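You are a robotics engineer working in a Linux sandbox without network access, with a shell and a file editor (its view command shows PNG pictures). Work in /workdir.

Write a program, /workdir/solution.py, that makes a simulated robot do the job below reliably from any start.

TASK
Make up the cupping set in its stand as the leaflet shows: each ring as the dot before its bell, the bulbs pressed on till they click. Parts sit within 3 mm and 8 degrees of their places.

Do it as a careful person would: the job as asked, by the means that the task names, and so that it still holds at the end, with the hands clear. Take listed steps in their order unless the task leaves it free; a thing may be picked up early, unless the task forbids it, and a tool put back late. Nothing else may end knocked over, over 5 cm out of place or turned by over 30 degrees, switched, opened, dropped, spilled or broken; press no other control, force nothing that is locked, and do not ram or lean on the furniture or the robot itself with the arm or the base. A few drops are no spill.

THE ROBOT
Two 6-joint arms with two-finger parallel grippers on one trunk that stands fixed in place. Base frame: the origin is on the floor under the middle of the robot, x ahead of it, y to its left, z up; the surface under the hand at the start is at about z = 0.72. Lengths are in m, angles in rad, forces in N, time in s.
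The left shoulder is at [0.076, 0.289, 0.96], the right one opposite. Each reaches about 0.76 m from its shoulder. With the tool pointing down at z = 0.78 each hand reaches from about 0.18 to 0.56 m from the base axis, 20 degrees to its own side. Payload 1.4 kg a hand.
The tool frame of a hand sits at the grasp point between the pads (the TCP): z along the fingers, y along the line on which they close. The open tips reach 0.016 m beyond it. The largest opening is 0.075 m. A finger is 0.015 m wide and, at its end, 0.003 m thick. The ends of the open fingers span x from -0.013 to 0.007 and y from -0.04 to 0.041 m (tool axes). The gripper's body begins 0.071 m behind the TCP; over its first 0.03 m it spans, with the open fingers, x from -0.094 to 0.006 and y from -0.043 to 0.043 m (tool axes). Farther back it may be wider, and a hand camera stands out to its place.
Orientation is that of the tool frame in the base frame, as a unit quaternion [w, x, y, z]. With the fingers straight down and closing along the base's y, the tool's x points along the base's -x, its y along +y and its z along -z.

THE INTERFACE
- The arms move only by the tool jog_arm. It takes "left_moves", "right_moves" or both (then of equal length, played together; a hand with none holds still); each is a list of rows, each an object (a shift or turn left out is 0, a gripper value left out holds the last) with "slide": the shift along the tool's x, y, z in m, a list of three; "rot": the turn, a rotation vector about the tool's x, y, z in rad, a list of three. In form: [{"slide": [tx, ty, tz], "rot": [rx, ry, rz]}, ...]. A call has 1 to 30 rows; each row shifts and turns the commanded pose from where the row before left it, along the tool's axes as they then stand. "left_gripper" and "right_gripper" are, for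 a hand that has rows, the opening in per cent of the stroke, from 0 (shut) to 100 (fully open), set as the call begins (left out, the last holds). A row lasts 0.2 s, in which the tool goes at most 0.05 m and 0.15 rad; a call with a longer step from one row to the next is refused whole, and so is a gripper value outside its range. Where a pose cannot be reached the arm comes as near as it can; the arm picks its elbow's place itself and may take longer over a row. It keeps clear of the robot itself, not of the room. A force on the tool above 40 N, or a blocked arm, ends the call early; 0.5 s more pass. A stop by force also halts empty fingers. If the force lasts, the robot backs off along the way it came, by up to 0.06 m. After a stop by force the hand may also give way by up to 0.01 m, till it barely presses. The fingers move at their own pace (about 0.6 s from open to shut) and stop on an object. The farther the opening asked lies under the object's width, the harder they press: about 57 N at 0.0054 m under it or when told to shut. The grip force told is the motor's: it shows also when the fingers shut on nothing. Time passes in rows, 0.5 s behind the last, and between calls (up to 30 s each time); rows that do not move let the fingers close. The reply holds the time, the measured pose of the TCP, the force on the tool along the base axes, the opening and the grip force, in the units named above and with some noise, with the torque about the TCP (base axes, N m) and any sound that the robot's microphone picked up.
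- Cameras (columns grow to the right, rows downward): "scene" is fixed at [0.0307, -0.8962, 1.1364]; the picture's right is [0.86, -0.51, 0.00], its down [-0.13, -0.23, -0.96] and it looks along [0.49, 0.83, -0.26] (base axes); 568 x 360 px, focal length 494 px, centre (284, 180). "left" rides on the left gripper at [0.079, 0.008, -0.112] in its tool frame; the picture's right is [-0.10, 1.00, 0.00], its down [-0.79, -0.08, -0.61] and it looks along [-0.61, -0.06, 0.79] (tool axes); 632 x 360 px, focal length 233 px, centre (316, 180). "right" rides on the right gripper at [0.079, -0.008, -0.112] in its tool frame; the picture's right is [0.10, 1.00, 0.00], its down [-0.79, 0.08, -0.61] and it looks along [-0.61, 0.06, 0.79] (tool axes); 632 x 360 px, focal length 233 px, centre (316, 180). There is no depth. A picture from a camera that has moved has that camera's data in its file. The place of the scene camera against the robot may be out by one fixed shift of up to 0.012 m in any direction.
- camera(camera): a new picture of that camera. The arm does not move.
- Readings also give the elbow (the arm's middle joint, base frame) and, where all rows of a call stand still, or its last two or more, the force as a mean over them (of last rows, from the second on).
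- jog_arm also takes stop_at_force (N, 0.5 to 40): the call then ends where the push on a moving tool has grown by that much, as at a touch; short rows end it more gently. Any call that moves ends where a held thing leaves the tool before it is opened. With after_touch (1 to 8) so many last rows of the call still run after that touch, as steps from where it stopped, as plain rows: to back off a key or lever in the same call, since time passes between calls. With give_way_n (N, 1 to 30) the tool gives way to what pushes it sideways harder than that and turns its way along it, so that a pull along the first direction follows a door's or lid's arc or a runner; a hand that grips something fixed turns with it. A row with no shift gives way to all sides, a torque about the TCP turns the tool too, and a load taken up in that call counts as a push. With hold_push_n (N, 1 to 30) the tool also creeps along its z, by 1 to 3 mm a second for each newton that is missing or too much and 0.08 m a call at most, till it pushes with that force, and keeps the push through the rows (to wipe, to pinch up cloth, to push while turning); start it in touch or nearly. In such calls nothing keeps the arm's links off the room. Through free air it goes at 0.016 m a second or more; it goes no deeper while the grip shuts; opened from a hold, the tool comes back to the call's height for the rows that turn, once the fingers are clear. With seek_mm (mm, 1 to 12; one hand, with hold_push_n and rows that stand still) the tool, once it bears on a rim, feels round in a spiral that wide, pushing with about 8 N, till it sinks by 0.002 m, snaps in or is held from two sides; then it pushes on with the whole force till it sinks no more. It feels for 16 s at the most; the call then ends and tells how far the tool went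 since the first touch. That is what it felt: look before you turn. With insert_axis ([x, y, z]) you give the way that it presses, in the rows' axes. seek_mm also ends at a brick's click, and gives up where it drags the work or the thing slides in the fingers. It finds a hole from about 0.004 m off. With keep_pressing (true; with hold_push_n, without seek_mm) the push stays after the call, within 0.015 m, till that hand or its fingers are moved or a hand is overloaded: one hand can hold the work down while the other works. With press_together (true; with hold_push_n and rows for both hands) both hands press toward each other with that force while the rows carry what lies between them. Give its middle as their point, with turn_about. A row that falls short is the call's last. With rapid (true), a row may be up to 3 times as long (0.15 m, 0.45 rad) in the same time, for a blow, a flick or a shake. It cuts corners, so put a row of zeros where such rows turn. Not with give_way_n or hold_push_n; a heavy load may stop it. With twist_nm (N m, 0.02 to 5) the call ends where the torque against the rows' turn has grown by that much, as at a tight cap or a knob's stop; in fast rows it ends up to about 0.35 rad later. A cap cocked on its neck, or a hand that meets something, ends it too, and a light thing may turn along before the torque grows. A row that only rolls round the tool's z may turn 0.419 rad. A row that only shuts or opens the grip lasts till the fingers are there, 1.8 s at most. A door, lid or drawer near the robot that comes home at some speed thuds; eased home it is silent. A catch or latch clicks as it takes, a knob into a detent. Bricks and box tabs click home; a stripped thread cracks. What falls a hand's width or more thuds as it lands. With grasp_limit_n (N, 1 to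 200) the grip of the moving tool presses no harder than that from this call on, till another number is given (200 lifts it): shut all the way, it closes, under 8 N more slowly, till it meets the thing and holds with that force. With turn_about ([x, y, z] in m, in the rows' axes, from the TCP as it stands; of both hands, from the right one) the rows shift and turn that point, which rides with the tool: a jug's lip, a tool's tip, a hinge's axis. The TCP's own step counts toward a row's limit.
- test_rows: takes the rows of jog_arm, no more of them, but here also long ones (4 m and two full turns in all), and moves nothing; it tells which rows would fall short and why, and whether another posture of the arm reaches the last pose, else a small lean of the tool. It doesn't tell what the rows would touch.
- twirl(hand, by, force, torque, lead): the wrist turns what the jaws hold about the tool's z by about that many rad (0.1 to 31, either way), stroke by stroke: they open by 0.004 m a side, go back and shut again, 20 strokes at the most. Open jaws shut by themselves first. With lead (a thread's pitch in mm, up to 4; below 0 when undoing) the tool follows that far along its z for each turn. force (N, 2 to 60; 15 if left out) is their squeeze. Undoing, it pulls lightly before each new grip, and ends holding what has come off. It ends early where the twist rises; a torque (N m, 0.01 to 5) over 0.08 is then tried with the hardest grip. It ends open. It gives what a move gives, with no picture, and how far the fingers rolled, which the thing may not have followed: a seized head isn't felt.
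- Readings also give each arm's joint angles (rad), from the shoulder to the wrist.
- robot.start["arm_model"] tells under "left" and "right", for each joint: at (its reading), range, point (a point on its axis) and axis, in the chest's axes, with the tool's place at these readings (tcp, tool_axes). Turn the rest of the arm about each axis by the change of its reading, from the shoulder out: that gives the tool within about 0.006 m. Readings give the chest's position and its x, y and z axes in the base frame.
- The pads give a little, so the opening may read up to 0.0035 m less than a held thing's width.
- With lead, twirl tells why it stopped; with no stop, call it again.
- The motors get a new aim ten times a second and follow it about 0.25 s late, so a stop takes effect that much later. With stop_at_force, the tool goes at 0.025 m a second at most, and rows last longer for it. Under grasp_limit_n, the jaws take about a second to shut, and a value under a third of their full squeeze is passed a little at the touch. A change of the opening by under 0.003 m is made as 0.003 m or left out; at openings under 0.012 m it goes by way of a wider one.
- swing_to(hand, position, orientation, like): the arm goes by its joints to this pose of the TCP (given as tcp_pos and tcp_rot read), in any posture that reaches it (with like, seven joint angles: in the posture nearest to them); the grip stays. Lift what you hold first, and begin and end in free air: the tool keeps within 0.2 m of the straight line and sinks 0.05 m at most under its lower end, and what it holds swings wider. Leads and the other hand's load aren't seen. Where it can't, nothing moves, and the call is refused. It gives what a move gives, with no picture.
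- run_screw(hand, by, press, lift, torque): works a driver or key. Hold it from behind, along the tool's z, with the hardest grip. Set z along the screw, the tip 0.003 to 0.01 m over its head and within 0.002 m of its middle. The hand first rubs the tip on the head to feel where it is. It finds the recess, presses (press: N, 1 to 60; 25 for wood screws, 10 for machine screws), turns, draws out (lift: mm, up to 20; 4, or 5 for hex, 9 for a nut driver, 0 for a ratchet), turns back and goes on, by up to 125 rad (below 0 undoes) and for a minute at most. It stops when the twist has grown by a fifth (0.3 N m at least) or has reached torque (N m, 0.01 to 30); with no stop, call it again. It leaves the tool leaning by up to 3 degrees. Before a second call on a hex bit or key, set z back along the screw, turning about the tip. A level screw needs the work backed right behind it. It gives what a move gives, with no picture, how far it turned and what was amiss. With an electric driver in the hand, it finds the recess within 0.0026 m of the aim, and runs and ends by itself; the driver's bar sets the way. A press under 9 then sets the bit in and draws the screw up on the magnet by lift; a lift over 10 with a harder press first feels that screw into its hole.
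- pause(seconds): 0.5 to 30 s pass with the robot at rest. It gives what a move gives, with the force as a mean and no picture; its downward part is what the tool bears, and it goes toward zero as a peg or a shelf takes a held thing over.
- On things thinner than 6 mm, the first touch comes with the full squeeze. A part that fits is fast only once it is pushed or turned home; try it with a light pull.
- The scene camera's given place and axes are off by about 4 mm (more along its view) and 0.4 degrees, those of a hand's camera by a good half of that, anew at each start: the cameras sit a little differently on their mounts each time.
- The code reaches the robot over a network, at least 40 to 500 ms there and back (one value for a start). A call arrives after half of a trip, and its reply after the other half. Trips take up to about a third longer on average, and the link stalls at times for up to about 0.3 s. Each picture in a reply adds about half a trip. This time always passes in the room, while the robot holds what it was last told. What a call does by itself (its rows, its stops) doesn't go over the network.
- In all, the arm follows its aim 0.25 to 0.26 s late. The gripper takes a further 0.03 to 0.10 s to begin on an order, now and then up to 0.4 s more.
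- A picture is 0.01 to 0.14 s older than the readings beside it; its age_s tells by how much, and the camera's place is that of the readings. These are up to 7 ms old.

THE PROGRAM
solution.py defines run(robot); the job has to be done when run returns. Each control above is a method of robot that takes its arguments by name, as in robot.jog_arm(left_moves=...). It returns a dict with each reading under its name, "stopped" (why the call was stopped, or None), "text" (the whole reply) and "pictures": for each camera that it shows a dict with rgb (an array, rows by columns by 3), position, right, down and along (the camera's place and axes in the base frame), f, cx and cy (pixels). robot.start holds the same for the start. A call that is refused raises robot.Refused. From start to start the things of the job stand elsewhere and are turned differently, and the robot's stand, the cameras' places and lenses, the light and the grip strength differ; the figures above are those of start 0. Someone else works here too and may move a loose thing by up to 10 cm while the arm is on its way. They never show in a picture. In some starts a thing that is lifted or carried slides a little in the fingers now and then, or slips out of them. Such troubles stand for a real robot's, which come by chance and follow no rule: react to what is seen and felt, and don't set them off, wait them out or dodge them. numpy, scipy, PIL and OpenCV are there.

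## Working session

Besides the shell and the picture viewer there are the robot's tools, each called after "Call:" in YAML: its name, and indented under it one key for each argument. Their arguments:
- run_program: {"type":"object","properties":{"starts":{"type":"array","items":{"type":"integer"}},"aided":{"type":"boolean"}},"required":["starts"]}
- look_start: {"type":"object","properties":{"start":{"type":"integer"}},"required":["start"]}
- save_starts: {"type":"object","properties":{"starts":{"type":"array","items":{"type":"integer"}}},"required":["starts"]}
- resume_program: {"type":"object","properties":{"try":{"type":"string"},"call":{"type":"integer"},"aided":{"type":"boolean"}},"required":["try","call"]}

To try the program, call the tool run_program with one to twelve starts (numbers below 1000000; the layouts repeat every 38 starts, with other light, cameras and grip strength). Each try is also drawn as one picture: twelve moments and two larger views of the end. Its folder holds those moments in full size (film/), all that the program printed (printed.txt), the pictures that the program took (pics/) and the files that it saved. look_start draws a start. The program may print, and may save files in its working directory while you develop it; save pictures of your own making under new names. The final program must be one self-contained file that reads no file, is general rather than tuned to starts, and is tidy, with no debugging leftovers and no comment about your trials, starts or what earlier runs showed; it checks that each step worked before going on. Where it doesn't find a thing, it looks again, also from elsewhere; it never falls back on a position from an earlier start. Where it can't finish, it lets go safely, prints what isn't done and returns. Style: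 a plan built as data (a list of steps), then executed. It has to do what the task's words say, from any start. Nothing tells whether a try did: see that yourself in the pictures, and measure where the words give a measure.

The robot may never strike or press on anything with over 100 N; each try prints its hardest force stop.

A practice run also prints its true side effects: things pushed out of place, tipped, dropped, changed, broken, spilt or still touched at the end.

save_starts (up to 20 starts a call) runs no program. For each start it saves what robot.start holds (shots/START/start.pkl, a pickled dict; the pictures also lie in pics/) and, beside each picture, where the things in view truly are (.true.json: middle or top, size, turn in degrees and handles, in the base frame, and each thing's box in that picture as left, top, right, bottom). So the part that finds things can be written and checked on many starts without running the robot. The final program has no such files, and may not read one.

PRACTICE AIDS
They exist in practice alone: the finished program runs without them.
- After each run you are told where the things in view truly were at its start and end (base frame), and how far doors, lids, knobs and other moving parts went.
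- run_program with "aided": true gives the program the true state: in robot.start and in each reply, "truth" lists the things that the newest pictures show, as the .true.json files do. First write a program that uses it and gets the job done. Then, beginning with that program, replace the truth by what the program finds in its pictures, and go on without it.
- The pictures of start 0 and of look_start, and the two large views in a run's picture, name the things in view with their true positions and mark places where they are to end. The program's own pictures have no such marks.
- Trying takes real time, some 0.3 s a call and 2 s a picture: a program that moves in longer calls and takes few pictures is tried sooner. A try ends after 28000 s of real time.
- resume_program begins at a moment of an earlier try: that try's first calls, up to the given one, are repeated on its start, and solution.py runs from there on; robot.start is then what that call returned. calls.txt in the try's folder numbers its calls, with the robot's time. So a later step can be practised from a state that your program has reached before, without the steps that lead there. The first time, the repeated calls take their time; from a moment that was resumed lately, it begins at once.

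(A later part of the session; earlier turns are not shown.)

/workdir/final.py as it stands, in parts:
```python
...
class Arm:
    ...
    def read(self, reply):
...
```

```bash
cd /workdir && sed -n 950,1480p final.py
```

```text
PEDESTAL, PEDESTAL_Z, COLUMN = (-1, .115, -1, 1), -.085, .06
HAND_BULK = np.array([(87, 0, -121, 25), (-44, 0, -150, 34), (-84, 0, -78, 35), (0, 0, 0, 40), (-44, 0, -210, 34)]) / 1000
GRAZING = .06  # from less than this height over the stand, its top can't be seen well
FLEX = np.diag(np.repeat([.003, .015], 3) ** 2)  # what a push on the hand adds to the covariance of its pose


def stretch(q):
    return np.maximum(0, -.72 - q[..., 2:3])


def unmodelled(q):
    """The covariance of what the faults leave unexplained of the camera's pose."""
    return np.diag(np.repeat([.00045 + .005 * stretch(q)[0], .0008 + .008 * stretch(q)[0]], 3) ** 2)


CLICK = "snap"  # what the microphone tells of a bulb that goes home


class Setback(Exception):
    """Something went otherwise than planned, so the robot has to look again."""


class Arm:
    """Moves one arm, and learns from pictures of the stand how its readings differ from the truth."""

    def __init__(self, robot, side):
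        self.robot, self.side = robot, side
        self.home = pose(p=(.06, .3 * SIDES[side], .96))
        self.base = None  # the chain's base in the world frame, once the stand has been found
        self.faults, self.doubt = FAULT_USUAL.copy(), np.diag(FAULT_SPREAD ** 2)
        self.sightings = []
        self.last_fix = None
        self.hand_eye = MOUNTS[side]  # the camera in the frame of the fingers
        self.play, self.lead, self.q = np.zeros(6), np.zeros(6), None
        self.white = None
        self.clicked = False
        self.read(robot.start)
        self.command = forward(self.q)

    def read(self, reply):
        s = SIDES[self.side]
        q = np.array(reply[self.side + "_joint angles"])[[0, 1, 3, 4, 5, 6]]
        q = (q - np.array([0, 0, 1, 1, 1, 0]) * np.pi / 2) * (-s, 1, 1, 1, s, s)
        self.refine(q, pose(forward(q)[:3, :3], reply[self.side + "_tcp_pos"] - self.home[:3, 3]))
        self.width = reply[self.side + "_width"]
        self.clicked |= CLICK in reply["text"]
        self.reply = reply

    def refine(self, q, reading):
        """Takes the joint angles near `q` that give this reading of the tool's pose."""
        for _ in range(2):
            J = jacobian(q)
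            q = q + np.linalg.solve(J.T @ J + 1e-5 * np.eye(6), J.T @ difference(reading, forward(q)))
        if self.q is not None:
            self.play = np.clip(self.play + (q - self.q) / PLAY_WIDTH, -1, 1)
        self.q = q

    # -- the model

    def camera_by_model(self, faults, q, play, torques):
        true_q = q + faults[6:12] + faults[18:24] * torques - faults[24:30] * play + faults[30] * stretch(q) * SHORTFALL
        return self.base @ from_twist(faults[:6]) @ forward(true_q) @ from_twist(faults[12:18]) @ MOUNTS[self.side]

    def fix(self, q):
        """What the last picture showed beyond the model; it fades with the distance from there."""
        if self.last_fix is None:
            return np.eye(4)
        return from_twist(self.last_fix[1] * np.exp(-(norm(q - self.last_fix[0]) / .4) ** 2))

    def camera(self):
        return self.camera_by_model(self.faults, self.q, self.play, weight_torques(self.q)) @ self.fix(self.q)

    def tool(self):
        return self.camera() @ inv(self.hand_eye)

    def tool_at(self, q):
        return self.camera_by_model(self.faults, q, 0, weight_torques(q)) @ inv(self.hand_eye)

    def joints_for(self, tools):
        """The joint readings at which the fingers truly have these poses; NaN where out of reach."""
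        flange = self.hand_eye @ inv(from_twist(self.faults[12:18]) @ MOUNTS[self.side])
        true_q = backward(inv(self.base @ from_twist(self.faults[:6])) @ tools @ flange)
        q = true_q - self.faults[6:12] - self.faults[18:24] * weight_torques(true_q)
        return q - self.faults[30] / (1 - self.faults[30]) * stretch(q) * SHORTFALL

    def slack(self, q):
        """How far the joints stay from their ends, the elbow from being stretched and the hand from the robot."""
        both = np.stack([q, q + self.faults[6:12]])
        ends = np.minimum(both - LOW, HIGH - both).min((0, -1))
        points = carry(forward(q), HAND_BULK[:, :3])
        body = np.minimum(box_distance(PEDESTAL, PEDESTAL_Z, points), norm(points[..., :2]) - COLUMN) - HAND_BULK[:, 3]
        return np.nan_to_num(np.minimum.reduce([ends, (both[..., 2].min(0) + 1.1) / 2, 5 * body.min(-1)]), nan=-1)

    def misfits(self, faults, sightings):
        q, play, torques, seen = (np.array([s[k] for s in sightings]) for k in range(4))
        T = inv(seen) @ self.camera_by_model(faults, q, play, torques)
        return np.hstack([T[:, :3, 3], Rotation.from_matrix(T[:, :3, :3]).as_rotvec()])

    def slopes(self, sightings):
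        now = self.misfits(self.faults, sightings)
        changed = [self.misfits(self.faults + 1e-6 * e, sightings) for e in np.eye(len(self.faults))]
        return now, np.moveaxis(np.array(changed) - now, 0, -1) / 1e-6

    def learn(self):
        for _ in range(2):
            misfit, J = self.slopes(self.sightings)
            W = np.array([s[4] for s in self.sightings])
            W = W / (1 + np.einsum("ni,nij,nj->n", misfit, W, misfit) / 30)[:, None, None] if _ else W
            H = np.einsum("nia,nij,njb->ab", J, W, J) + np.diag(FAULT_SPREAD ** -2)
            pull = np.einsum("nia,nij,nj->a", J, W, misfit) + (self.faults - FAULT_USUAL) / FAULT_SPREAD ** 2
            self.doubt = inv(H)
            self.faults = self.faults - self.doubt @ pull

    def picture(self, stand):
        reply = self.robot.camera(camera=self.side)
        picture = reply["pictures"][self.side]
        self.clicked |= CLICK in reply["text"]
        axes = Rotation.from_matrix(np.array([picture[k] for k in ("right", "down", "along")]).T).as_matrix()
        given = pose(axes, picture["position"])
        self.refine(self.q, inv(self.home) @ given @ inv(MOUNTS[self.side]))
        view = View(picture, self.hand_eye, stand)
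        for piece in hand_outline(self.width):
            view.paint(view.hidden, piece, 4)
        view.camera = given if self.base is None else self.camera()
        return view

    def find_stand(self, view):
        """Looks for the stand all over the first picture, and so places the arm in the world."""
        given, spread = view.camera, np.diag(np.repeat([.03, .06], 3) ** 2)
        guesses = stand_candidates(view, (.53, 0), .3, np.arange(-20, 21, 5) * DEG, np.arange(-.1, .11, .05))
        seen = max((track_stand(view, guess, spread, (14, 10, 7, 4, 2, 2)) for guess in guesses), key=lambda s: s.fitting)
        if not seen.good() or seen.fitting < 150:
            return False
        offset = seen.camera @ inv(given)
        level = turn(2, np.arctan2(offset[1, 0], offset[0, 0]))
        self.base = pose(level, (seen.camera[:3, 3] - level @ given[:3, 3]) * (1, 1, 0)) @ self.home
        self.take_sighting(view, seen, spread, None)
        return True

    def locate(self, view, hidden, touching):
        """Corrects the view's poses, and the arm's model, by the edges of the stand and the board in it.

        Where they aren't as expected, the stand has slid or been moved, or the model is worse than thought."""
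        state = (self.q, self.play, weight_torques(self.q))
        guess = self.camera_by_model(self.faults, *state)
        J = self.slopes([state + (guess,)])[1][0]
        usual = J @ self.doubt @ J.T + unmodelled(self.q) + FLEX * touching
        explanations = []

        def explain(penalty, spread, slide=1e-6, stand=None):
            blur = 1.5 * view.f * ((np.sqrt(np.trace(spread[:3, :3])) + slide) / .25 + np.sqrt(np.trace(spread[3:, 3:])))
            seen = track_stand(view, guess, spread, [r for r in (14, 10, 7, 5) if r < blur] + [3, 2], hidden, stand, slide)
            change = to_twist(inv(guess) @ seen.camera)
            explanations.append(((seen.fitting - change @ np.linalg.solve(spread, change) / 2 - penalty) * seen.good(), seen))

        def explained(share):
            return touching or any(score > seen.in_sight * share - 10 for score, seen in explanations)

        explain(0, usual)
        if not explained(.9) and guess[2, 3] > STAND_Z + GRAZING:
            explain(10, usual, .008)
        if not explained(.9):
            explain(15, 25 * usual)
        if not explained(.7) and view.open_at(view.project(level_grid(STAND, .02, STAND_Z))).mean() > .8:
            for camera in stand_candidates(view, (0, 0), .12, np.arange(-36, 37, 6) * DEG, (0,)):
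                explain(40, usual, .012, view.camera @ inv(camera))
        seen = max(explanations, key=lambda e: e[0])[1]
        self.last_fix = None
        if seen.good() and touching:
            self.last_fix = self.q, to_twist(inv(guess) @ seen.camera)
        elif seen.good():
            self.take_sighting(view, seen, usual, hidden)
        view.camera = self.camera()
        return seen

    def take_sighting(self, view, seen, spread, hidden):
        seen = track_stand(view, seen.camera, 400 * spread, (2,), hidden, seen.stand)
        weight = inv(inv(seen.information + 1e-6 * inv(spread)) + unmodelled(self.q))
        self.sightings = self.sightings[:10] + self.sightings[10:][-50:]
        self.sightings.append((self.q, self.play, weight_torques(self.q), seen.camera, weight))
        self.learn()
        self.last_fix = self.q, unmodelled(self.q) @ weight @ to_twist(inv(self.camera()) @ seen.camera)
        view.camera, view.stand = self.camera(), seen.stand

    # -- moves

    def jog(self, commands, step=.045, opening=None, rest=0, **options):
        """Leads the commanded pose through these poses, as far as the arm can follow."""
        rows = []
        for goal in commands:
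            v = to_twist(inv(self.command) @ goal)
            count = int(max(norm(v[:3]) / step, norm(v[3:]) / min(.14, 4 * step))) + 1
            path = [self.command @ from_twist(v * k / count) for k in range(count + 1)]
            moves = [to_twist(inv(a) @ b) for a, b in zip(path, path[1:])]
            rows += [{"slide": m[:3].tolist(), "rot": m[3:].tolist()} for m in moves]
            self.command = goal
        rows += [{"slide": [0, 0, 0]}] * rest
        if opening is not None:
            options[self.side + "_gripper"] = float(np.clip(opening / FULL_OPENING, 0, 1) * 100)
        for first in range(0, len(rows), 30):
            try:
                self.read(self.robot.jog_arm(**{self.side + "_moves": rows[first:first + 30]}, **options))
                stopped = self.reply["stopped"]
            except self.robot.Refused as refusal:
                stopped = f"a move was refused: {refusal}"
            if stopped or "out of reach" in self.reply["text"]:
                self.stay()
                if stopped:
                    raise Setback(stopped)
                break

    def stay(self):
        """Commands the pose that the arm has come to, so that the command is known again after a stop."""
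        self.command, self.lead = forward(self.q), np.zeros(6)
        at, turned, joints = (list(self.reply[self.side + key]) for key in ("_tcp_pos", "_tcp_rot", "_joint angles"))
        with contextlib.suppress(self.robot.Refused):
            self.read(self.robot.swing_to(hand=self.side, position=at, orientation=turned, like=joints))

    def travel(self, path, **options):
        """Moves through these joint angles."""
        self.lead = np.zeros(6)
        self.jog(forward(path[1:]), **options)

    def aim_for(self, goal):
        q = self.q + self.joints_for(goal) - self.joints_for(self.tool())
        if np.isnan(q).any() or norm(self.miss(goal)) > .09:
            raise Setback("a pose is out of reach")
        return q

    def led(self, q):
        T = forward(q)
        return moved(T, T[:3, 3], self.lead)

    def edge_to(self, goal, gain=.6, **options):
        """A short straight move of the fingers to a true pose. It learns by how much the arm trails."""
        q = self.aim_for(goal)
        self.jog([self.led(q)], **options)
        limit = np.repeat([.012, .04], 3)
        self.lead = np.clip(self.lead + gain * difference(forward(q), forward(self.q)), -limit, limit)

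    def miss(self, goal, point=np.zeros(3)):
        """How far a point that rides with the fingers is from where this pose has it."""
        return carry(goal, point[None])[0] - carry(self.tool(), point[None])[0]

    def settle(self, goal, sideways, upright, point=np.zeros(3), tries=10):
        for _ in range(tries):
            miss = self.miss(goal, point)
            if norm(miss[:2]) < sideways and abs(miss[2]) < upright:
                break
            self.edge_to(goal)

    def leaning(self, q, push, point=np.zeros(3)):
        """The joint command under which the soft arm stays at q and pushes with this force at a point of the hand."""
        frames = chain(q)
        at = carry(frames[-1], point[None])[..., 0, :]
        torques = np.stack([np.sum(np.cross(at - F[..., :3, 3], push) * F[..., :3, a], -1)
                            for F, a in zip(frames, JOINT_AXES)], -1)
        return q + torques * (1 / STIFFNESS + self.faults[18:24])


# ---------------------------------------------------------------- room for the hand

# What lies beside the board and is to be left alone, as boxes and their tops: a dish, its towel and some leads.
BYSTANDERS = (((-.146, .026, .349, .521), .761), ((-.135, .015, .362, .51), .779), ((-.146, .3, -.6, -.316), .733))
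SOCKET, SOCKET_Z = (.101, .123, .179, .201), BOARD_Z + .012


class World:
    def __init__(self, parts):
        self.stand = np.eye(4)
        self.parts = parts
        self.mishaps = []  # arms, and poses of their fingers at which something went wrong

    def but(self, *parts):
        """A copy without these parts."""
        world = copy.copy(self)
        world.parts = [p for p in self.parts if p.pose is not None and p not in parts]
        return world

    def where(self, place):
        return self.stand @ place.pose if place.depth else place.pose

    def floor_distance(self, points):
        return np.minimum.reduce([points[..., 2] - TABLE_Z, box_distance(BOARD, BOARD_Z, points),
                                  box_distance(SOCKET, SOCKET_Z, points),
                                  box_distance(STAND, STAND_Z, in_frame(self.stand, points))])

    def thing_distance(self, points):
        gaps = np.minimum.reduce([(points - LEAFLET_FOOT) @ LEAFLET_FACE] + [box_distance(*b, points) for b in BYSTANDERS])
        for part in self.but().parts:
            near = np.all(abs(points - part.middle()) < .085, -1)
            gaps[near] = np.minimum(gaps[near], part.shape.distance(part.pose, points[near]))
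        return gaps

    def room(self, tools, balls):
        """The least gap between the balls of a hand at these poses and anything else.

        The heights of the table, board and stand are known so well that the fingertips may come nearer to them."""
        points, radii = carry(tools, balls[0]), balls[1]
        floor = self.floor_distance(points) - radii
        floor = np.where(radii < .005, floor * 4, floor)
        return np.minimum(floor, self.thing_distance(points) - radii).min(-1)


# ---------------------------------------------------------------- choosing how to take a part

SPINS = pose(turn(2, np.arange(0, 360, 7.5) * DEG))
TILTS = np.arange(-105, 106, 5) * DEG
DEPTHS = (.004, .009, .0125)  # of the grip along the fingers, beyond the TCP
FINGER_GAP = .006
LEAST_ROOM = -.002  # the balls stand out from the hand by about that much
LIFT = .035
HARDEST_PUSH = 38
MOST_GIVE = .24  # how far the command may lie from the tool before the arm counts as blocked
TIP, BEYOND = 7 * DEG, .004  # how a part lands at a hole
AWKWARD = 3.5  # from this cost on, a detour is looked for


@dataclass(eq=False)
class Hold:
    """A way to hold a part: the pose of the fingers and the point between them in its frame, and their opening."""
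    tool: np.ndarray
    grip: np.ndarray
    width: float
    cost: float = 0.0


@dataclass(eq=False)
class Transfer:
    part: Part
    place: Place
    arm: Arm
    hold: Hold
    take: np.ndarray  # poses of the fingers
    leave: np.ndarray
    cost: float


def opening_for(world, tool, width):
    """How far to open the fingers round a part, so that they stay clear of it and of its neighbours."""
    gaps = np.linspace(.003, FINGER_GAP, 4)
    gap = max(gaps, key=lambda gap: min(gap, world.room(tool, hand_balls(width + 2 * gap))) + .1 * gap)
    return min(width + 2 * gap, FULL_OPENING)


@functools.cache
def holds_of(shape, to_fit):
    """The ways to hold a part; with `to_fit`, only those in which it can be fitted to its place."""
    holds = []
    for grip, tilt in itertools.product(shape.grips, TILTS):
        if to_fit and not grip.firm or abs(grip.skew) == 90 and tilt:
            continue
        point, width = UP * grip.height / 1000, 2 * grip.radius / 1000
        tools = pose(turn(0, grip.skew * DEG), point) @ tool_pose((0, 0, 0), 0, tilt) @ pose(p=-np.outer(DEPTHS, UP))
        points, radii = hand_balls(width + .003)
        free = np.flatnonzero((shape.distance(np.eye(4), carry(tools, points)) - radii).min(1) > .0007)
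        holds += [Hold(tools[k], point, width, grip.cost + 60 * DEPTHS[k]) for k in free]
    return holds


def towards_camera(tools):
    """The level direction in the plane of the fingers that points to the camera's side."""
    return np.cross(UP, unit(tools[..., :3, 1] * (1, 1, 0)))


def tipped(tools, foot, beyond):
    """The fingers' poses turned about a part's foot, so that its low edge is on the camera's side, and moved away."""
    back = towards_camera(tools)
    R = Rotation.from_rotvec(TIP * np.cross(UP, back)).as_matrix()
    return pose(R, foot - R @ foot - beyond * back) @ tools


def reach(world, arm, place, holds, wanted=None, pressing=False):
    """For each hold of a part in this place, the best pose of the fingers and what it costs (inf: none)."""
    P = world.where(place)
    tools = P @ SPINS @ np.array([h.tool for h in holds])[:, None]
    costs = np.full(tools.shape[:2], np.inf)
    which = np.nonzero((tools[..., 2, 2] < -.1) & (True if wanted is None else wanted[:, None]))
    q = arm.joints_for(tools[which])
    slack = arm.slack(q)
    which, q, slack = tuple(w[slack > .02] for w in which), q[slack > .02], slack[slack > .02]
    if not len(q):
        return tools[:, 0], costs[:, 0]
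    on_way = [shifted(tools[which], UP * rise) for rise in (0, .015, LIFT)]
    if place.hole:
        on_way.append(shifted(tipped(tools[which], P[:3, 3], BEYOND), UP * (place.depth + .002)))
    for poses in on_way[2:]:
        slack = np.minimum(slack, arm.slack(arm.joints_for(poses)) + .01)
    cost = np.zeros(len(q))
    if pressing:
        command = arm.leaning(q, -HARDEST_PUSH * UP)
        slack = np.minimum(slack, arm.slack(command) + .01)
        cost += 40 * np.maximum(0, norm(forward(command)[:, :3, 3] - forward(q)[:, :3, 3]) - MOST_GIVE + .03)
    for T in (T for other, T in world.mishaps if other is arm):
        cost += 2 * np.exp(-np.sum(((tools[which] - T) / (.5, .5, .5, .04)) ** 2, (1, 2)))
    widths, room = np.array([h.width for h in holds])[which[0]], np.ones(len(q))
    for width, poses in itertools.product(set(widths), on_way):
        chosen = (widths == width) & (slack > .02) & (room > LEAST_ROOM)
        room[chosen] = np.minimum(room[chosen], world.room(poses[chosen], hand_balls(width + 2 * FINGER_GAP)))
    lean = np.arccos(-tools[which][:, 2, 2])
    cost += np.maximum(0, 1 - room / .012) ** 2 * 3 + 800 * np.maximum(0, .002 - room)
    cost += np.maximum(0, 1 - slack / .15) ** 2 * 2 + 4 * np.maximum(0, -.6 - q[:, 2])
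    if place.depth and not pressing:
        cost += 50 * np.maximum(0, STAND_Z + GRAZING - (tools[which] @ arm.hand_eye)[:, 2, 3])
    cost += lean ** 2 + .3 * q[:, 4] ** 2 + .1 * q[:, 5] ** 2
    costs[which] = np.where((slack > .02) & (room > LEAST_ROOM), cost, np.inf)
    best = np.arange(len(holds)), np.argmin(costs, 1)
    return tools[best], costs[best]


def transfers(world, arms, part, places):
    """The best way to bring the part to each of the places in one go."""
    holds, world = holds_of(part.shape, all(place.depth for place in places)), world.but(part)
    options = [[] for _ in places]
    for arm in arms:
        takes, take_costs = reach(world, arm, Place(part.pose), holds)
        for place, found in zip(places, options):
            leaves, costs = reach(world, arm, place, holds, np.isfinite(take_costs))
            costs = costs + take_costs + [h.cost for h in holds]
            k = np.argmin(costs)
            found.append(Transfer(part, place, arm, holds[k], takes[k], leaves[k], costs[k]))
    return [min(found, key=lambda t: t.cost) for found in options]


def pressing_move(world, arms, part):
    """The best way to hold a part that sits in its place, to press it home."""
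    holds, options = holds_of(part.shape, True), []
    for arm in arms:
        tools, costs = reach(world.but(part), arm, part.place, holds, pressing=True)
        options += [Transfer(part, part.place, arm, h, T, T, cost + h.cost) for h, T, cost in zip(holds, tools, costs)]
    return min(options, key=lambda t: t.cost)


def free_places(world, shape, R, near, count):
    """Some flat and roomy places on the ground for a part turned by R."""
    spots = level_grid((-.24, .07, -.22, .221), .02).reshape(-1, 3)
    spots[:, 2] = ground(spots, world.stand)
    flat = level_around(spots, .035 if R[2, 2] < .9 else shape.radius + .008, world.stand)
    lifted = spots + .02 * UP
    room = np.minimum(world.thing_distance(lifted), box_distance(STAND, 1, in_frame(world.stand, lifted)))
    costs = np.where(flat & (room > shape.radius + .02), norm(spots - near) - 4 * np.minimum(room, .07), np.inf)
    places = []
    while len(places) < count and np.isfinite(costs.min()):
        spot = spots[np.argmin(costs)]
        places.append(Place(resting_pose(shape, spot, R, world.stand)))
        costs[norm(spots - spot) < .08] = np.inf
    return places


def stops_for(world, part):
    """Places on the ground to shift a part to: upright, and if it lies on its side, also lying and turned."""
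    world = world.but(part)
    stops = free_places(world, part.shape, np.eye(3), part.middle(), 8)
    if part.pose[2, 2] < .5 and not part.shape.bore:
        for yaw in np.arange(0, 360, 60) * DEG:
            stops += free_places(world, part.shape, turn(2, yaw) @ part.pose[:3, :3], part.middle(), 3)
    return stops


def detour(world, later, arms, part, place):
    """The best way to a place by way of the ground: its first leg, and the cost of both.

    The second leg is made in the world as it is `later`."""
    best = None, np.inf
    for first in sorted(transfers(world, arms, part, stops_for(world, part)), key=lambda t: t.cost):
        if first.cost + .5 < best[1]:
            cost = first.cost + transfers(later.but(part), arms, Part(part.shape, first.place.pose), [place])[0].cost
            best = min(best, (first, cost), key=lambda b: b[1])
    return best


def easier_move(world, arms, direct):
    """A move to make instead of an awkward one: the part by way of the ground, or a neighbour out of the way."""
    part, options = direct.part, [(direct, direct.cost - 1)]
    options.append(detour(world, world, arms, part, direct.place))
    for other in world.but(part).parts:
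        if not other.place and norm(other.middle() - part.middle()) < .2:
            then = transfers(world.but(other), arms, part, [direct.place])[0].cost
            if then < direct.cost - 2:
                stops = [stop for stop in stops_for(world, other) if norm(stop.pose[:3, 3] - part.middle()) > .1]
                options += [(t, t.cost + then) for t in transfers(world, arms, other, stops)]
    return min(options, key=lambda o: o[1])[0]


def raised(arm, q, height):
    """Joint angles with the fingers near where q has them, but at least at this height."""
    T = arm.tool_at(q)
    outward = unit((T[:3, 3] - arm.base[:3, 3]) * (1, 1, 0))
    leans, pulls = (a.ravel() for a in np.meshgrid(np.arange(0, 50, 5) * DEG, np.arange(0, .08, .01)))
    turns = Rotation.from_rotvec(np.outer(leans, np.cross(outward, UP))).as_matrix()
    options = arm.joints_for(pose(turns @ T[:3, :3], T[:3, 3] + UP * max(0, height - T[2, 3]) - np.outer(pulls, outward)))
    costs = np.where(arm.slack(options) > .03, leans + 10 * pulls, np.inf)
    return options[np.argmin(costs)] if np.isfinite(costs.min()) else q


def joint_path(waypoints):
    path = [waypoints[0]]
    for a, b in zip(waypoints, waypoints[1:]):
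        path.extend(np.linspace(a, b, int(abs(b - a).max() / .06) + 2)[1:])


def route(world, arm, goal, balls):
    """Joint angles that lead from where the arm is to `goal`, no higher than the things between need."""
    best = None
    for height in (0, .80, .84, .87, .90, .93, .97):
        path = joint_path([arm.q, raised(arm, arm.q, height), raised(arm, goal, height), goal])
        tools = arm.tool_at(path)
        from_ends = np.minimum(norm(tools[:, :3, 3] - tools[0, :3, 3]), norm(tools[:, :3, 3] - tools[-1, :3, 3]))
        room = world.room(tools, balls)
        spare = (room - np.minimum(.02, min(room[0], room[-1]) - .002 + .25 * from_ends)).min()
        if best is None or spare > best[0]:
            best = spare, path
        if spare >= 0:
            break
    return best[1]


def viewpoint(world, arm, point, seen_from=(), lowest=0.0):
    """Joint angles from which the hand's camera sees the point well, and not as it did from `seen_from`."""
    outward = point - arm.base[:3, 3]
    grid = np.meshgrid(np.arange(-75, 76, 15) * DEG, np.arange(-25, 56, 8) * DEG, (.17, .2, .23, .26, .3, .34))
    sideways, tilts, distances = (a.ravel() for a in grid)
    tools = tool_pose((0, 0, 0), np.arctan2(outward[1], outward[0]) + sideways, tilts)
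    sight = tools[:, :3, :3] @ unit(np.array([-.33, 0, 1]))
    tools = shifted(tools, point - distances[:, None] * sight - tools[:, :3, :3] @ arm.hand_eye[:3, 3])
    q, balls = arm.joints_for(tools), hand_balls(FULL_OPENING)
    costs = 6 * distances + (np.arccos(-sight[:, 2]) - .35) ** 2 + .15 * sideways ** 2
    for place in seen_from:
        costs += 2 * np.maximum(0, 1 - angle_between(sight, point - place) / .6)
    usable = (arm.slack(q) > .05) & (carry(tools, balls[0])[..., 2].min(1) > lowest)
```

```bash
cd /workdir && sed -n 1480,1900p final.py
```

```text
    usable = (arm.slack(q) > .05) & (carry(tools, balls[0])[..., 2].min(1) > lowest)
    usable[usable] = world.room(tools[usable], balls) > .02
    return q[usable][np.argmin(costs[usable])] if usable.any() else None


# ---------------------------------------------------------------- looking, taking and putting

# Ever wider searches: the points that the left hand looks at, the ground that is searched, and the spare spots.
SURVEYS = ((((-.04, .03), (-.21, .09), (-.16, .27), (.02, .24), (.11, .17), (.11, .04)), (-.33, .17, -.42, .345), 2),
           (((-.28, .04), (-.28, .22), (-.12, .13), (-.04, .32), (.08, .30), (.06, .09)), (-.38, .18, -.42, .42), 3),
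           (((-.3, .38), (-.22, .5), (-.12, .42), (-.02, .55), (.08, .42), (.1, .52)), (-.38, .2, -.62, .62), 6))
ABOVE_ALL = .87
# Shifts towards the camera's side and across its view, by which a place is felt for.
TRIES = np.array([(0, 0), (0, 0), (0, 1), (0, -1), (-1, 0), (1, 0), (0, 0), (-2, 0), (2, 0), (0, 0), (1, 1), (1, -1)])
PRESSING_SQUEEZE = 45
SEATED, TOO_DEEP = .0035, .005  # how far over and under its place a part may seem to bear
SNUG = .0115  # the last of the way onto a bell, on which a ring or bulb fits closely


def nearest_spin(P, hold, tool):
    """The pose of the fingers on a part at P, in this hold, that is turned least from `tool`."""
    tools = P @ pose(turn(2, np.arange(0, 360, .25) * DEG)) @ hold
    return tools[np.argmax(np.einsum("nij,ij->n", tools[:, :3, :3], tool[:3, :3]))]


class Worker:
    def __init__(self, robot):
        self.world = World([Part(shape) for shape in [BOTTLE, MUSHROOM] + BELLS + RINGS + [BULB] * len(BELLS)])
        self.arms = [Arm(robot, side) for side in SIDES]
        self.arm = self.arms[1]  # the one at work; the other is parked
        self.held = self.hold = self.in_hand = None
        self.origin = None  # the place from which the held part was taken
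        self.glimpses = []  # the last looks at it: the opening, the way down in the tool frame, and marks on it
        self.wary = True  # whether any part that isn't in its place is a reason to look at all of them again

    # -- getting about

    def go(self, q, **options):
        arm = self.arm
        if np.isnan(q).any():
            raise Setback("a pose is out of reach")
        points, radii = hand_balls(max(arm.width, options.get("opening", 0)))
        if self.held:
            own, own_radii = self.held.shape.balls()
            points, radii = np.vstack([points, carry(self.in_hand, own)]), np.r_[radii, own_radii]
        path = joint_path([arm.q, q]) if arm.base is None else route(self.world.but(self.held), arm, q, (points, radii))
        arm.travel(path, rest=1, **options)

    def park(self):
        self.go(backward(tool_pose((.22, .11 * SIDES[self.arm.side], .01), 0, .15)))

    def use(self, arm):
        if arm is not self.arm:
            self.park()
            self.arm = arm

    def lift(self, height):
        self.arm.lead = np.zeros(6)
        q = raised(self.arm, self.arm.q, self.arm.tool()[2, 3] + height)
        self.arm.jog([forward(q)], step=.012, rest=1)

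    # -- looking

    def look(self, touching=False):
        arm, world = self.arm, self.world
        view = arm.picture(world.stand)
        if arm.base is None and not arm.find_stand(view):
            return None
        if self.held:
            self.held.pose = arm.tool() @ self.in_hand
        hidden = view.hidden.copy()
        for part in world.but().parts:
            for skin in part.shape.skins:
                view.paint(hidden, carry(part.pose, skin), 4)
        seen = arm.locate(view, hidden, touching)
        for part in world.parts:
            if part.place:
                part.pose = view.stand @ inv(world.stand) @ part.pose
        jump, world.stand = norm(difference(view.stand, world.stand) * np.repeat([1, .1], 3)), view.stand
        white = board_colour(view)
        if white is not None:
            arm.white = white if arm.white is None else .8 * arm.white + .2 * white
        sort_colours(view, arm.white if arm.white is not None else (240, 222, 190))
        if jump > .02:
            raise Setback("the stand has been moved")
        return view

    def look_at(self, point, views=(), lowest=0.0, opening=0.0):
        """A picture of a point, unlike the given ones; none if the arm at work can't get a view of it."""
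        q = viewpoint(self.world, self.arm, point, [view.camera[:3, 3] for view in views], lowest)
        if q is None:
            return []
        self.go(q, opening=opening)
        return [self.look()]

    def get_bearings(self):
        """Finds the stand with the arm at work, from one of several places."""
        s = SIDES[self.arm.side]
        for x, y, heading, tilt in ((.32, -.2, -.2, .4), (.3, -.22, -.5, .45), (.36, -.15, -.1, .5), (.3, -.1, -.3, .3)):
            self.go(backward(tool_pose((x, y * s, .01), heading * s, tilt)), opening=0)
            view = self.look()
            if view:
                return view
        raise Setback("the stand can't be seen")

    def survey(self, points):
        """Pictures of these points and of their mirror images, each by the hand on its side."""
        views = []
        for arm in sorted(self.arms, key=lambda a: a is not self.arm):
            self.use(arm)
            fingers, first = [], arm.base is None
            if first:
                views.append(self.get_bearings())
            for k, (x, y) in enumerate(points):
                point = np.array([x, y * SIDES[arm.side], BOARD_Z])
                new = self.look_at(point, views[-1:], ABOVE_ALL, FULL_OPENING if first and k < 3 else 0)
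                views += new
                fingers += [(view, arm.width) for view in new if arm.width > .07]
            if first and fingers:
                arm.hand_eye = fit_fingers(fingers, MOUNTS[arm.side])
        return views

    def take_stock(self, guesses=()):
        """Finds all loose parts anew, also where the guesses have them. Returns the pictures."""
        placed = [part for part in self.world.parts if part.place]
        loose_parts = [part for part in self.world.parts if not part.place]
        views, guesses = [], list(guesses)
        for points, box, spare in SURVEYS:
            views += self.survey(points)
            guesses += [Part(part.shape, part.pose) for part in loose_parts if part.pose is not None]
            for part in loose_parts:
                part.pose = None
            find_parts(loose_parts, placed, views, guesses, box, spare)
            if all(part.pose is not None for part in loose_parts):
                break
        return views

    def first_look(self):
        """Parks one arm to make room for the other, and takes stock."""
        for _ in range(2):
            with contextlib.suppress(Setback):
                self.use(self.arms[0])
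                return self.take_stock()
        raise Setback("the stand and its parts can't be made out")

    def check_loose_parts(self, view):
        """Makes sure that the loose parts which the view should show plainly are still there."""
        shifts = level_grid((-.004, .005, -.004, .005), .002).reshape(-1, 3)
        for part in self.world.but().parts:
            if self.wary and not part.place and norm(part.middle() - view.camera[:3, 3]) < .33:
                values, shares = contrasts(part.shape, view, part.pose, shifts, masked(view, part, self.world.parts)[1])
                if shares.min() > .6 and (values / shares).max() < CLEAR:
                    self.wary = False
                    raise Setback(f"the {part.shape.name} has been moved")

    def refit(self, part, views, search=False):
        """Follows a loose part in new pictures, of which the last counts most. With `search`, it may have rolled."""
        sights = [masked(view, part, self.world.parts) for view in views]
        if not search and clarity(part.shape, part.pose, sights[-1:])[1] < .2:
            return
        for view in views[:-1]:
            view.blur = .002
        P, score = fit_resting(part.shape, part.pose, sights, .004 if search else .0015)
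        for start in likeliest_poses(part.shape, part.middle(), views) if search else ():
            other, other_score = fit_resting(part.shape, start, sights)
            if other_score > score + .12:
                P, score = other, other_score
        clear, share = clarity(part.shape, P, sights[-1:])
        if share > .3 and min(score, 2 * clear) < CLEAR:
            raise Setback(f"the {part.shape.name} isn't where it was")
        part.pose = P

    def look_in_hand(self):
        """Sees how the part sits between the fingers, in which it may have slid or turned."""
        arm, part = self.arm, self.held
        view = self.look()
        self.check_grip()
        tool, sight = arm.tool(), masked(view, part, self.world.parts)
        P = tool @ self.in_hand
        self.glimpses = [glimpse for glimpse in self.glimpses[-3:] if abs(glimpse[0] - arm.width) < .003]
        if self.glimpses:
            ways = np.array([-UP, tool[:3, :3] @ self.glimpses[-1][1], tool[:3, 2]])
            marks, pivot = np.vstack([glimpse[2] for glimpse in self.glimpses]), carry(P, self.hold.grip[None])[0]
            P = slipped_pose(P, marks, *sight, pivot, tool[:3, 1], ways)
        part.pose = settled_pose(part.shape, P, sight, tool, self.hold.grip, arm.width)
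        self.glimpses.append((arm.width, -tool[2, :3], marks_on(part.shape, part.pose, *sight)))
        self.in_hand = inv(tool) @ part.pose

    def check_grip(self):
        part = self.held
        if self.hold.width - self.arm.width > part.shape.give + .004:
            self.held = None
            raise Setback(f"the {part.shape.name} has left the fingers")

    def astray(self, part, views):
        """Where a part seems to be, if the views show that it doesn't sit in its place; else None."""
        P, depth = part.pose, part.place.depth
        sights = [masked(view, part, self.world.parts) for view in views]
        starts = [P, shifted(P, UP * depth / 2), shifted(P, UP * depth)]
        starts += [moved(starts[1], P[:3, 3], np.r_[0, 0, 0, 12 * DEG * axis]) for axis in circle(4)]
        fits = []
        for k, start in enumerate(starts):
            found, _, fitting, in_sight = fit_part(part.shape, start, sights, loose(.003, .08), (.004, .003, .002, .0015))
            fits.append((match(part.shape, found, sights, fitting, in_sight) - .06 * (k > 0), found))
        score, found = max(fits, key=lambda fit: fit[0])
        clear, share = clarity(part.shape, found, sights)
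        missing = max(score, clear) < CLEAR / 2
        askew = norm(Part(part.shape, found).middle() - part.middle()) > .004 or found[2, 2] < np.cos(10 * DEG)
        fast = any(other.clicked and norm((other.pose - P)[:2, 3]) < .01 for other in self.world.parts)
        return found if share > .4 and (missing or askew and not fast) else None

    def check_placed(self, part, views):
        """Makes sure that a part sits in its place. In doubt it is looked at from other sides."""
        if not views or self.astray(part, views) is None:
            return
        for _ in range(2):
            views = views + self.look_at(part.middle(), views, opening=FULL_OPENING)
        found = self.astray(part, views)
        if found is not None:
            part.pose, part.place, part.clicked = found, None, False
            raise Setback(f"the {part.shape.name} doesn't sit in its place")

    def check_stand(self, views):
        for part in self.world.parts:
            if part.place:
                self.check_placed(part, best_views(views, part.middle(), 4))

    # -- taking

    def grasp(self, transfer, squeeze):
        """Shuts the fingers on the part. Returns False instead if it lies otherwise than was planned for."""
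        part, hold, tool = transfer.part, transfer.hold, transfer.take
        self.use(transfer.arm)
        arm, planned, opening = self.arm, Part(part.shape, part.pose), opening_for(self.world.but(part), tool, hold.width)
        views = self.look_at(part.middle(), opening=FULL_OPENING)
        if views and part.place:
            self.check_placed(part, views)
        elif views:
            self.check_loose_parts(views[0])
            self.refit(part, views, search=True)
        if norm(part.middle() - planned.middle()) > .006 or angle_between(part.pose[:3, 2], planned.pose[:3, 2]) > .25:
            return False
        tool = nearest_spin(part.pose, hold.tool, tool)
        self.go(raised(arm, arm.joints_for(transfer.take), tool[2, 3] + .06), opening=min(opening + .01, FULL_OPENING))
        for heights in ((LIFT,), (.02, .004)):
            for height in heights:
                arm.edge_to(shifted(tool, UP * height), step=.012, opening=opening)
            views.append(self.look())
            if not part.place:
                self.refit(part, views)
            tool = nearest_spin(part.pose, hold.tool, tool)
        arm.settle(tool, .0012, .0015)
        if norm(arm.miss(tool)) > .004:
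            raise Setback(f"the fingers don't get round the {part.shape.name}")
        arm.jog([], opening=0, rest=5, grasp_limit_n=squeeze)
        if not -.002 < hold.width - arm.width < part.shape.give:
            raise Setback(f"the fingers missed the {part.shape.name}")
        return True

    def take(self, transfer):
        part = transfer.part
        if not self.grasp(transfer, part.shape.squeeze):
            return False
        self.held, self.hold, self.in_hand = part, transfer.hold, inv(self.arm.tool()) @ part.pose
        self.origin, self.glimpses = Place(part.pose), []
        self.look_in_hand()
        self.lift(LIFT)
        self.look_in_hand()
        return True

    def release(self, part, width):
        self.arm.jog([], opening=opening_for(self.world.but(part), self.arm.tool(), width), rest=3)
        self.held = None
        self.lift(LIFT)

    # -- putting

    def height_over(self, goal):
        return -self.arm.miss(goal(0), self.in_hand[:3, 3])[2]

    def push(self, tool, force, step=.002):
        """Leads the fingers towards a pose, and has the held part's foot push with this force."""
        arm = self.arm
        arm.jog([arm.led(arm.leaning(arm.aim_for(tool), force, self.in_hand[:3, 3]))], step=step, rest=1)
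        self.look(touching=True)

    def hover(self, tool):
        """Brings the held part to where `tool(0)` has it, as exactly as may be."""
        self.arm.edge_to(tool(.006), step=.005)
        self.look_in_hand()
        self.arm.edge_to(tool(.002), step=.005)
        self.arm.settle(tool(0), .0008, .003, self.in_hand[:3, 3], 3)

    def lower(self, goal, height):
        """Lowers the held part from over this height till it bears on something. Returns its drift before it touched."""
        self.hover(lambda rise: goal(height + .004 + rise))
        self.arm.edge_to(goal(height - .001), 0, step=.002, rest=1)
        drift = np.clip(self.arm.miss(goal(0), self.in_hand[:3, 3]), -.002, .002) * (-1, -1, 0)
        self.push(goal(self.height_over(goal)), -1.5 * UP)
        for _ in range(5):
            before = self.height_over(goal)
            self.push(goal(before), -3 * UP)
            if not -TOO_DEEP < self.height_over(goal) < before - .001:
                break
        return drift

    def slide_in(self, goal, depth):
        """Lands the tipped part just beyond its hole, draws it back till its low edge catches, and rights it."""
        def leaning(height, beyond):
            return tipped(goal(height), carry(goal(height), self.in_hand[None, :3, 3])[0], beyond)

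        radius = self.held.shape.profile[0, 1]
        self.hover(lambda rise: leaning(depth + radius * TIP + .003 + rise, BEYOND))
        back = towards_camera(self.arm.tool()) * (2.4 if radius > .01 else 1.7)
        self.arm.edge_to(leaning(depth - .001, BEYOND), 0, step=.002)
        self.push(leaning(depth - .001, BEYOND), -.8 * UP)
        self.push(leaning(depth - .002, 0), back - 1.2 * UP)
        self.push(goal(self.height_over(goal) - .001), back / 2 - 2 * UP, .003)
        for _ in range(4):
            before = self.height_over(goal)
            self.push(goal(before), -5 * UP, .004)
            if not .002 < self.height_over(goal) < min(before - .001, depth - .003):
                break

    def put(self, place, leave):
        """Brings the held part to a place, feels its way in, and lets go of it there."""
        arm, part = self.arm, self.held
        shift, drifts, arm.clicked = np.zeros(3), [np.zeros(3)], False

        def goal(height):
            return shifted(nearest_spin(self.world.where(place), inv(self.in_hand), leave), UP * height + shift)

        self.go(raised(arm, arm.joints_for(leave), leave[2, 3] + place.depth + .03), step=.035)
        self.look_in_hand()
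        arm.edge_to(goal(place.depth + .016), step=.008)
        if place.depth > SNUG and not place.hole:
            arm.settle(goal(place.depth + .004), .001, .003, self.in_hand[:3, 3], 4)
        stuck = min(place.depth, SNUG)
        for back, across in TRIES[:5] * .002 if place.hole else TRIES * .001:
            way = towards_camera(arm.tool())
            shift = back * way + across * np.cross(UP, way) - np.mean(drifts, 0) * .7
            if place.hole:
                self.slide_in(goal, place.depth)
            else:
                drifts.append(self.lower(goal, stuck))
            stuck = self.height_over(goal)
            arm.edge_to(goal(stuck), 0, step=.006)
            if stuck < -TOO_DEEP and place.depth and not arm.clicked:
                raise Setback(f"there is nothing under the {part.shape.name}")
            if stuck < SEATED + .001 * (part.shape is BULB) or arm.clicked or not place.depth:
                break
            stuck = place.depth if place.hole else min(stuck, place.depth)
            arm.edge_to(goal(stuck + .012), 0, step=.005)
        else:
            raise Setback(f"the {part.shape.name} doesn't go in")
        part.place, part.pose = place if place.depth else None, self.world.where(place)
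        part.clicked = arm.clicked and part.shape is BULB
        self.release(part, self.hold.width)
        view = self.look()
        self.lift(.025)
        if part.place:
            self.check_placed(part, [view])
        self.wary = True

    def move(self, transfer):
        if self.take(transfer):
            self.put(transfer.place, transfer.leave)

    def press(self, transfer):
        """Takes hold of a part in its place and presses it down, ever harder, till it clicks."""
        arm, part = transfer.arm, transfer.part
        arm.clicked = False
        if not self.grasp(transfer, PRESSING_SQUEEZE):
            return
        q, foot = arm.q, in_frame(arm.tool(), part.pose[:3, 3])
        try:
            for force in range(8, HARDEST_PUSH + 1, 3):
                command = arm.led(arm.leaning(q, -force * UP, foot))
                if arm.clicked or norm(command[:3, 3] - forward(q)[:3, 3]) > MOST_GIVE:
                    break
                arm.jog([command], step=.005, rest=1)
            arm.jog([arm.led(q)], step=.008, rest=1)
        finally:
            part.clicked = arm.clicked
        self.release(part, transfer.hold.width)
        view = self.look()
        self.lift(.025)
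        self.check_placed(part, [view])
        if not part.clicked:
            raise Setback(f"the {part.shape.name} doesn't click")

    # -- after a setback

    def set_down(self):
        """Puts the held part on the ground: upright if may be, else as it is held or where it came from."""
        part, world = self.held, self.world.but(self.held)
        hold = Hold(inv(self.in_hand), self.hold.grip, self.hold.width)
        places = [(0, place) for place in free_places(world, part.shape, np.eye(3), part.middle(), 8)]
        places += [(3, place) for place in free_places(world, part.shape, part.pose[:3, :3], part.middle(), 4)]
        options = []
        for dislike, place in places + [(1, self.origin)]:
            (leave,), (cost,) = reach(world, self.arm, place, [hold])
            options.append((cost + dislike, place, leave))
        cost, place, leave = min(options, key=lambda option: option[0])
        if not np.isfinite(cost):
            raise Setback(f"there is no place for the {part.shape.name}")
        self.put(place, leave)

    def free_hand(self):
        """Sets down what the hand still holds, and lifts the open hand clear."""
        for _ in range(3):
            with contextlib.suppress(Setback):
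                if self.held:
                    self.arm.jog([], rest=5)
                    self.check_grip()
                    self.lift(.04)
                    self.look_in_hand()
                    self.set_down()
        if self.held:
            points = carry(self.arm.tool() @ self.in_hand, self.held.shape.skin)
            with contextlib.suppress(Setback):
```

```bash
cd /workdir && sed -n 1900,2100p final.py; awk 'length>125' final.py | wc -l; awk '{print length}' final.py | sort -n | tail -3
```

```text
            with contextlib.suppress(Setback):
                self.lift(-(points[:, 2] - ground(points, self.world.stand)).min())
        self.release(self.held, max(self.arm.width, .036))


# ---------------------------------------------------------------- the plan

RING_HEIGHT, BULB_HEIGHT = .040, .0505  # over the bell's foot
MOST_MOVES, MOST_SETBACKS = 60, 10


@dataclass(eq=False)
class Step:
    """Put a part of this shape in this place, or press it home there. A stage's steps may be taken in any order."""
    stage: int
    action: str
    name: str
    shape: Shape
    place: Place

    def part(self, world):
        return next((part for part in world.parts if part.place is self.place), None)

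    def done(self, world):
        part = self.part(world)
        return part is not None and (part.clicked or self.action == "put")


def ring_order(views):
    """For each seat, the ring that has the colour of its dot."""
    scores = np.zeros((4, 4))
    for view, (i, y), (k, ring) in itertools.product(views, enumerate(SEAT_Y), enumerate(RINGS)):
        pixels = view.project(carry(view.stand, (DOT_X, y, STAND_Z) + .002 * circle(6)))
        scores[i, k] += np.mean(view.sample(evidence(view, ring.look), pixels) * view.open_at(pixels))
    return [RINGS[k] for k in linear_sum_assignment(-scores)[1]]


def make_plan(rings):
    def in_hole(x, y, depth):
        return Place(pose(p=(x, y, STAND_Z - depth)), depth, hole=True)

    def on_bell(bell, y, height):
        return Place(pose(p=(SEAT_X, y, STAND_Z - SEAT_DEPTH + height)), bell.height - height)

    plan = [Step(1, "put", "the oil bottle in its hole", BOTTLE, in_hole(*BOTTLE_HOLE[:2], .016)),
            Step(2, "put", "the mushroom in its hole", MUSHROOM, in_hole(*MUSHROOM_HOLE[:2], .015))]
    for bell, ring, y in zip(BELLS, rings, SEAT_Y):
        top = on_bell(bell, y, BULB_HEIGHT)
        plan += [Step(3, "put", f"the {bell.name} in its seat", bell, in_hole(SEAT_X, y, SEAT_DEPTH)),
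                 Step(4, "put", f"the {ring.name} on the {bell.name}", ring, on_bell(bell, y, RING_HEIGHT)),
                 Step(5, "put", f"a bulb on the {bell.name}", BULB, top),
                 Step(6, "press", f"the bulb on the {bell.name} till it clicks", BULB, top)]
    return sorted(plan, key=lambda step: step.stage)


def early_move(world, arms, steps):
    """A move to make first, if a part behind the stand will be hard to get at once others stand in their holes."""
    pairs = [(part, step.place) for step in steps if step.place.hole
             for part in world.but().parts if part.shape is step.shape and not part.place]
    for part, place in pairs:
        if part.shape is not steps[0].shape and part.middle()[0] > STAND[0]:
            ahead = [BOTTLE] if part.shape is MUSHROOM else [BOTTLE, MUSHROOM] + BELLS
            others = [(p, at) for p, at in pairs if p is not part and p.shape in ahead]
            later = world.but(*[p for p, _ in others])
            later.parts += [Part(p.shape, world.where(at), at) for p, at in others]
            then = transfers(later, arms, part, [place])[0].cost
            if then > AWKWARD:
                first, cost = detour(world, later, arms, part, place)
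                if cost < then - .5:
                    return first
    return None


def putting_move(world, arms, steps):
    """The move that does the easiest of these steps, or makes it easier."""
    parts = [p for p in world.but().parts if not p.place and any(p.shape is step.shape for step in steps)]
    options, costs = {}, np.full((len(parts), len(steps)), 1000.0)
    for i, part in enumerate(parts):
        fitting = [k for k, step in enumerate(steps) if step.shape is part.shape]
        for k, transfer in zip(fitting, transfers(world, arms, part, [steps[k].place for k in fitting])):
            options[i, k], costs[i, k] = transfer, min(transfer.cost, 20)
    pairs = [pair for pair in zip(*linear_sum_assignment(costs)) if pair in options]
    if not pairs:
        raise Setback(f"the {steps[0].shape.name} can't be found")
    pair = min(pairs, key=lambda pair: costs[pair])
    return options[pair] if costs[pair] < AWKWARD else easier_move(world, arms, options[pair])


def next_move(worker, left):
    """What to do next about the steps that are left, and how."""
    world, arms = worker.world, worker.arms
    steps = [step for step in left if step.stage == left[0].stage]
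    if steps[0].action == "press":
        moves = [pressing_move(world, arms, step.part(world)) for step in steps]
        action, transfer = worker.press, min(moves, key=lambda t: t.cost + 2 * (t.arm is not worker.arm))
    else:
        early = early_move(world, arms, left) if steps[0].stage < 3 else None
        action, transfer = worker.move, early or putting_move(world, arms, steps)
    if not np.isfinite(transfer.cost):
        raise Setback(f"the {transfer.part.shape.name} can't be reached")
    return action, transfer


def execute(worker, plan):
    """Works through the plan. After a setback the hand is freed and everything is looked at anew."""
    world, setbacks, upset = worker.world, 0, False
    for _ in range(MOST_MOVES):
        transfer = None
        try:
            if upset:
                worker.free_hand()
                vacant = [Part(s.shape, world.where(s.place)) for s in plan if s.action == "put" and not s.done(world)]
                worker.check_stand(worker.take_stock(vacant))
                upset = False
            left = [step for step in plan if not step.done(world)]
            if not left:
                worker.check_stand(worker.survey([(SEAT_X, .03)]))
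                return
            action, transfer = next_move(worker, left)
            action(transfer)
        except Setback as setback:
            print("setback:", setback)
            if transfer:
                world.mishaps.append((transfer.arm, transfer.leave if worker.held else transfer.take))
            setbacks, upset = setbacks + 1, True
            if setbacks > MOST_SETBACKS:
                break
    if upset:
        worker.free_hand()


def run(robot):
    worker, plan = Worker(robot), []
    try:
        plan = make_plan(ring_order(worker.first_look()))
        execute(worker, plan)
    except Setback as setback:
        print("can't go on:", setback)
    with contextlib.suppress(Setback):
        worker.park()
    for step in plan:
        if not step.done(worker.world):
            print("not done:", step.action, step.name)
    if not plan:
        print("not done: any part of the cupping set")
2
123
126
126
```

```bash
cd /workdir && cat > lint.py <<'EOF'
import ast,re,collections
text=open('final.py').read(); tree=ast.parse(text)
words=collections.Counter(re.findall(r'[A-Za-z_]\w*',text))
loads=collections.Counter()
for n in ast.walk(tree):
    if isinstance(n,ast.Name) and isinstance(n.ctx,ast.Load): loads[n.id]+=1
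    if isinstance(n,ast.Attribute) and isinstance(n.ctx,ast.Load): loads[n.attr]+=1
for n in ast.walk(tree):
    if isinstance(n,(ast.FunctionDef,ast.ClassDef)) and not loads[n.name] and not n.name.startswith('__'): print('unused def',n.name)
    if isinstance(n,ast.Attribute) and isinstance(n.ctx,ast.Store) and not loads[n.attr]: print('unused attr',n.attr,n.lineno)
    if isinstance(n,ast.Name) and isinstance(n.ctx,ast.Store) and not loads[n.id] and n.id!='_': print('unused name',n.id,n.lineno)
    if isinstance(n,(ast.Import,ast.ImportFrom)):
        for a in n.names:
            if not loads[a.asname or a.name]: print('unused import',a.name)
for f in ast.walk(tree):
    if isinstance(f,ast.FunctionDef):
        l={n.id for n in ast.walk(f) if isinstance(n,ast.Name) and isinstance(n.ctx,ast.Load)}
        s={n.id for n in ast.walk(f) if isinstance(n,ast.Name) and isinstance(n.ctx,ast.Store)}|{a.arg for a in f.args.args}
        for x in s-l-{'_','self'}: print('unused local',f.name,x)
EOF
python lint.py; grep -n -i -E "start [0-9]|trial|run [0-9]|debug|earlier|open\(|pickle|truth" final.py
```

```text
unused def run
unused local look seen
973:    """Moves one arm, and learns from pictures of the stand how its readings differ from the truth."""
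```

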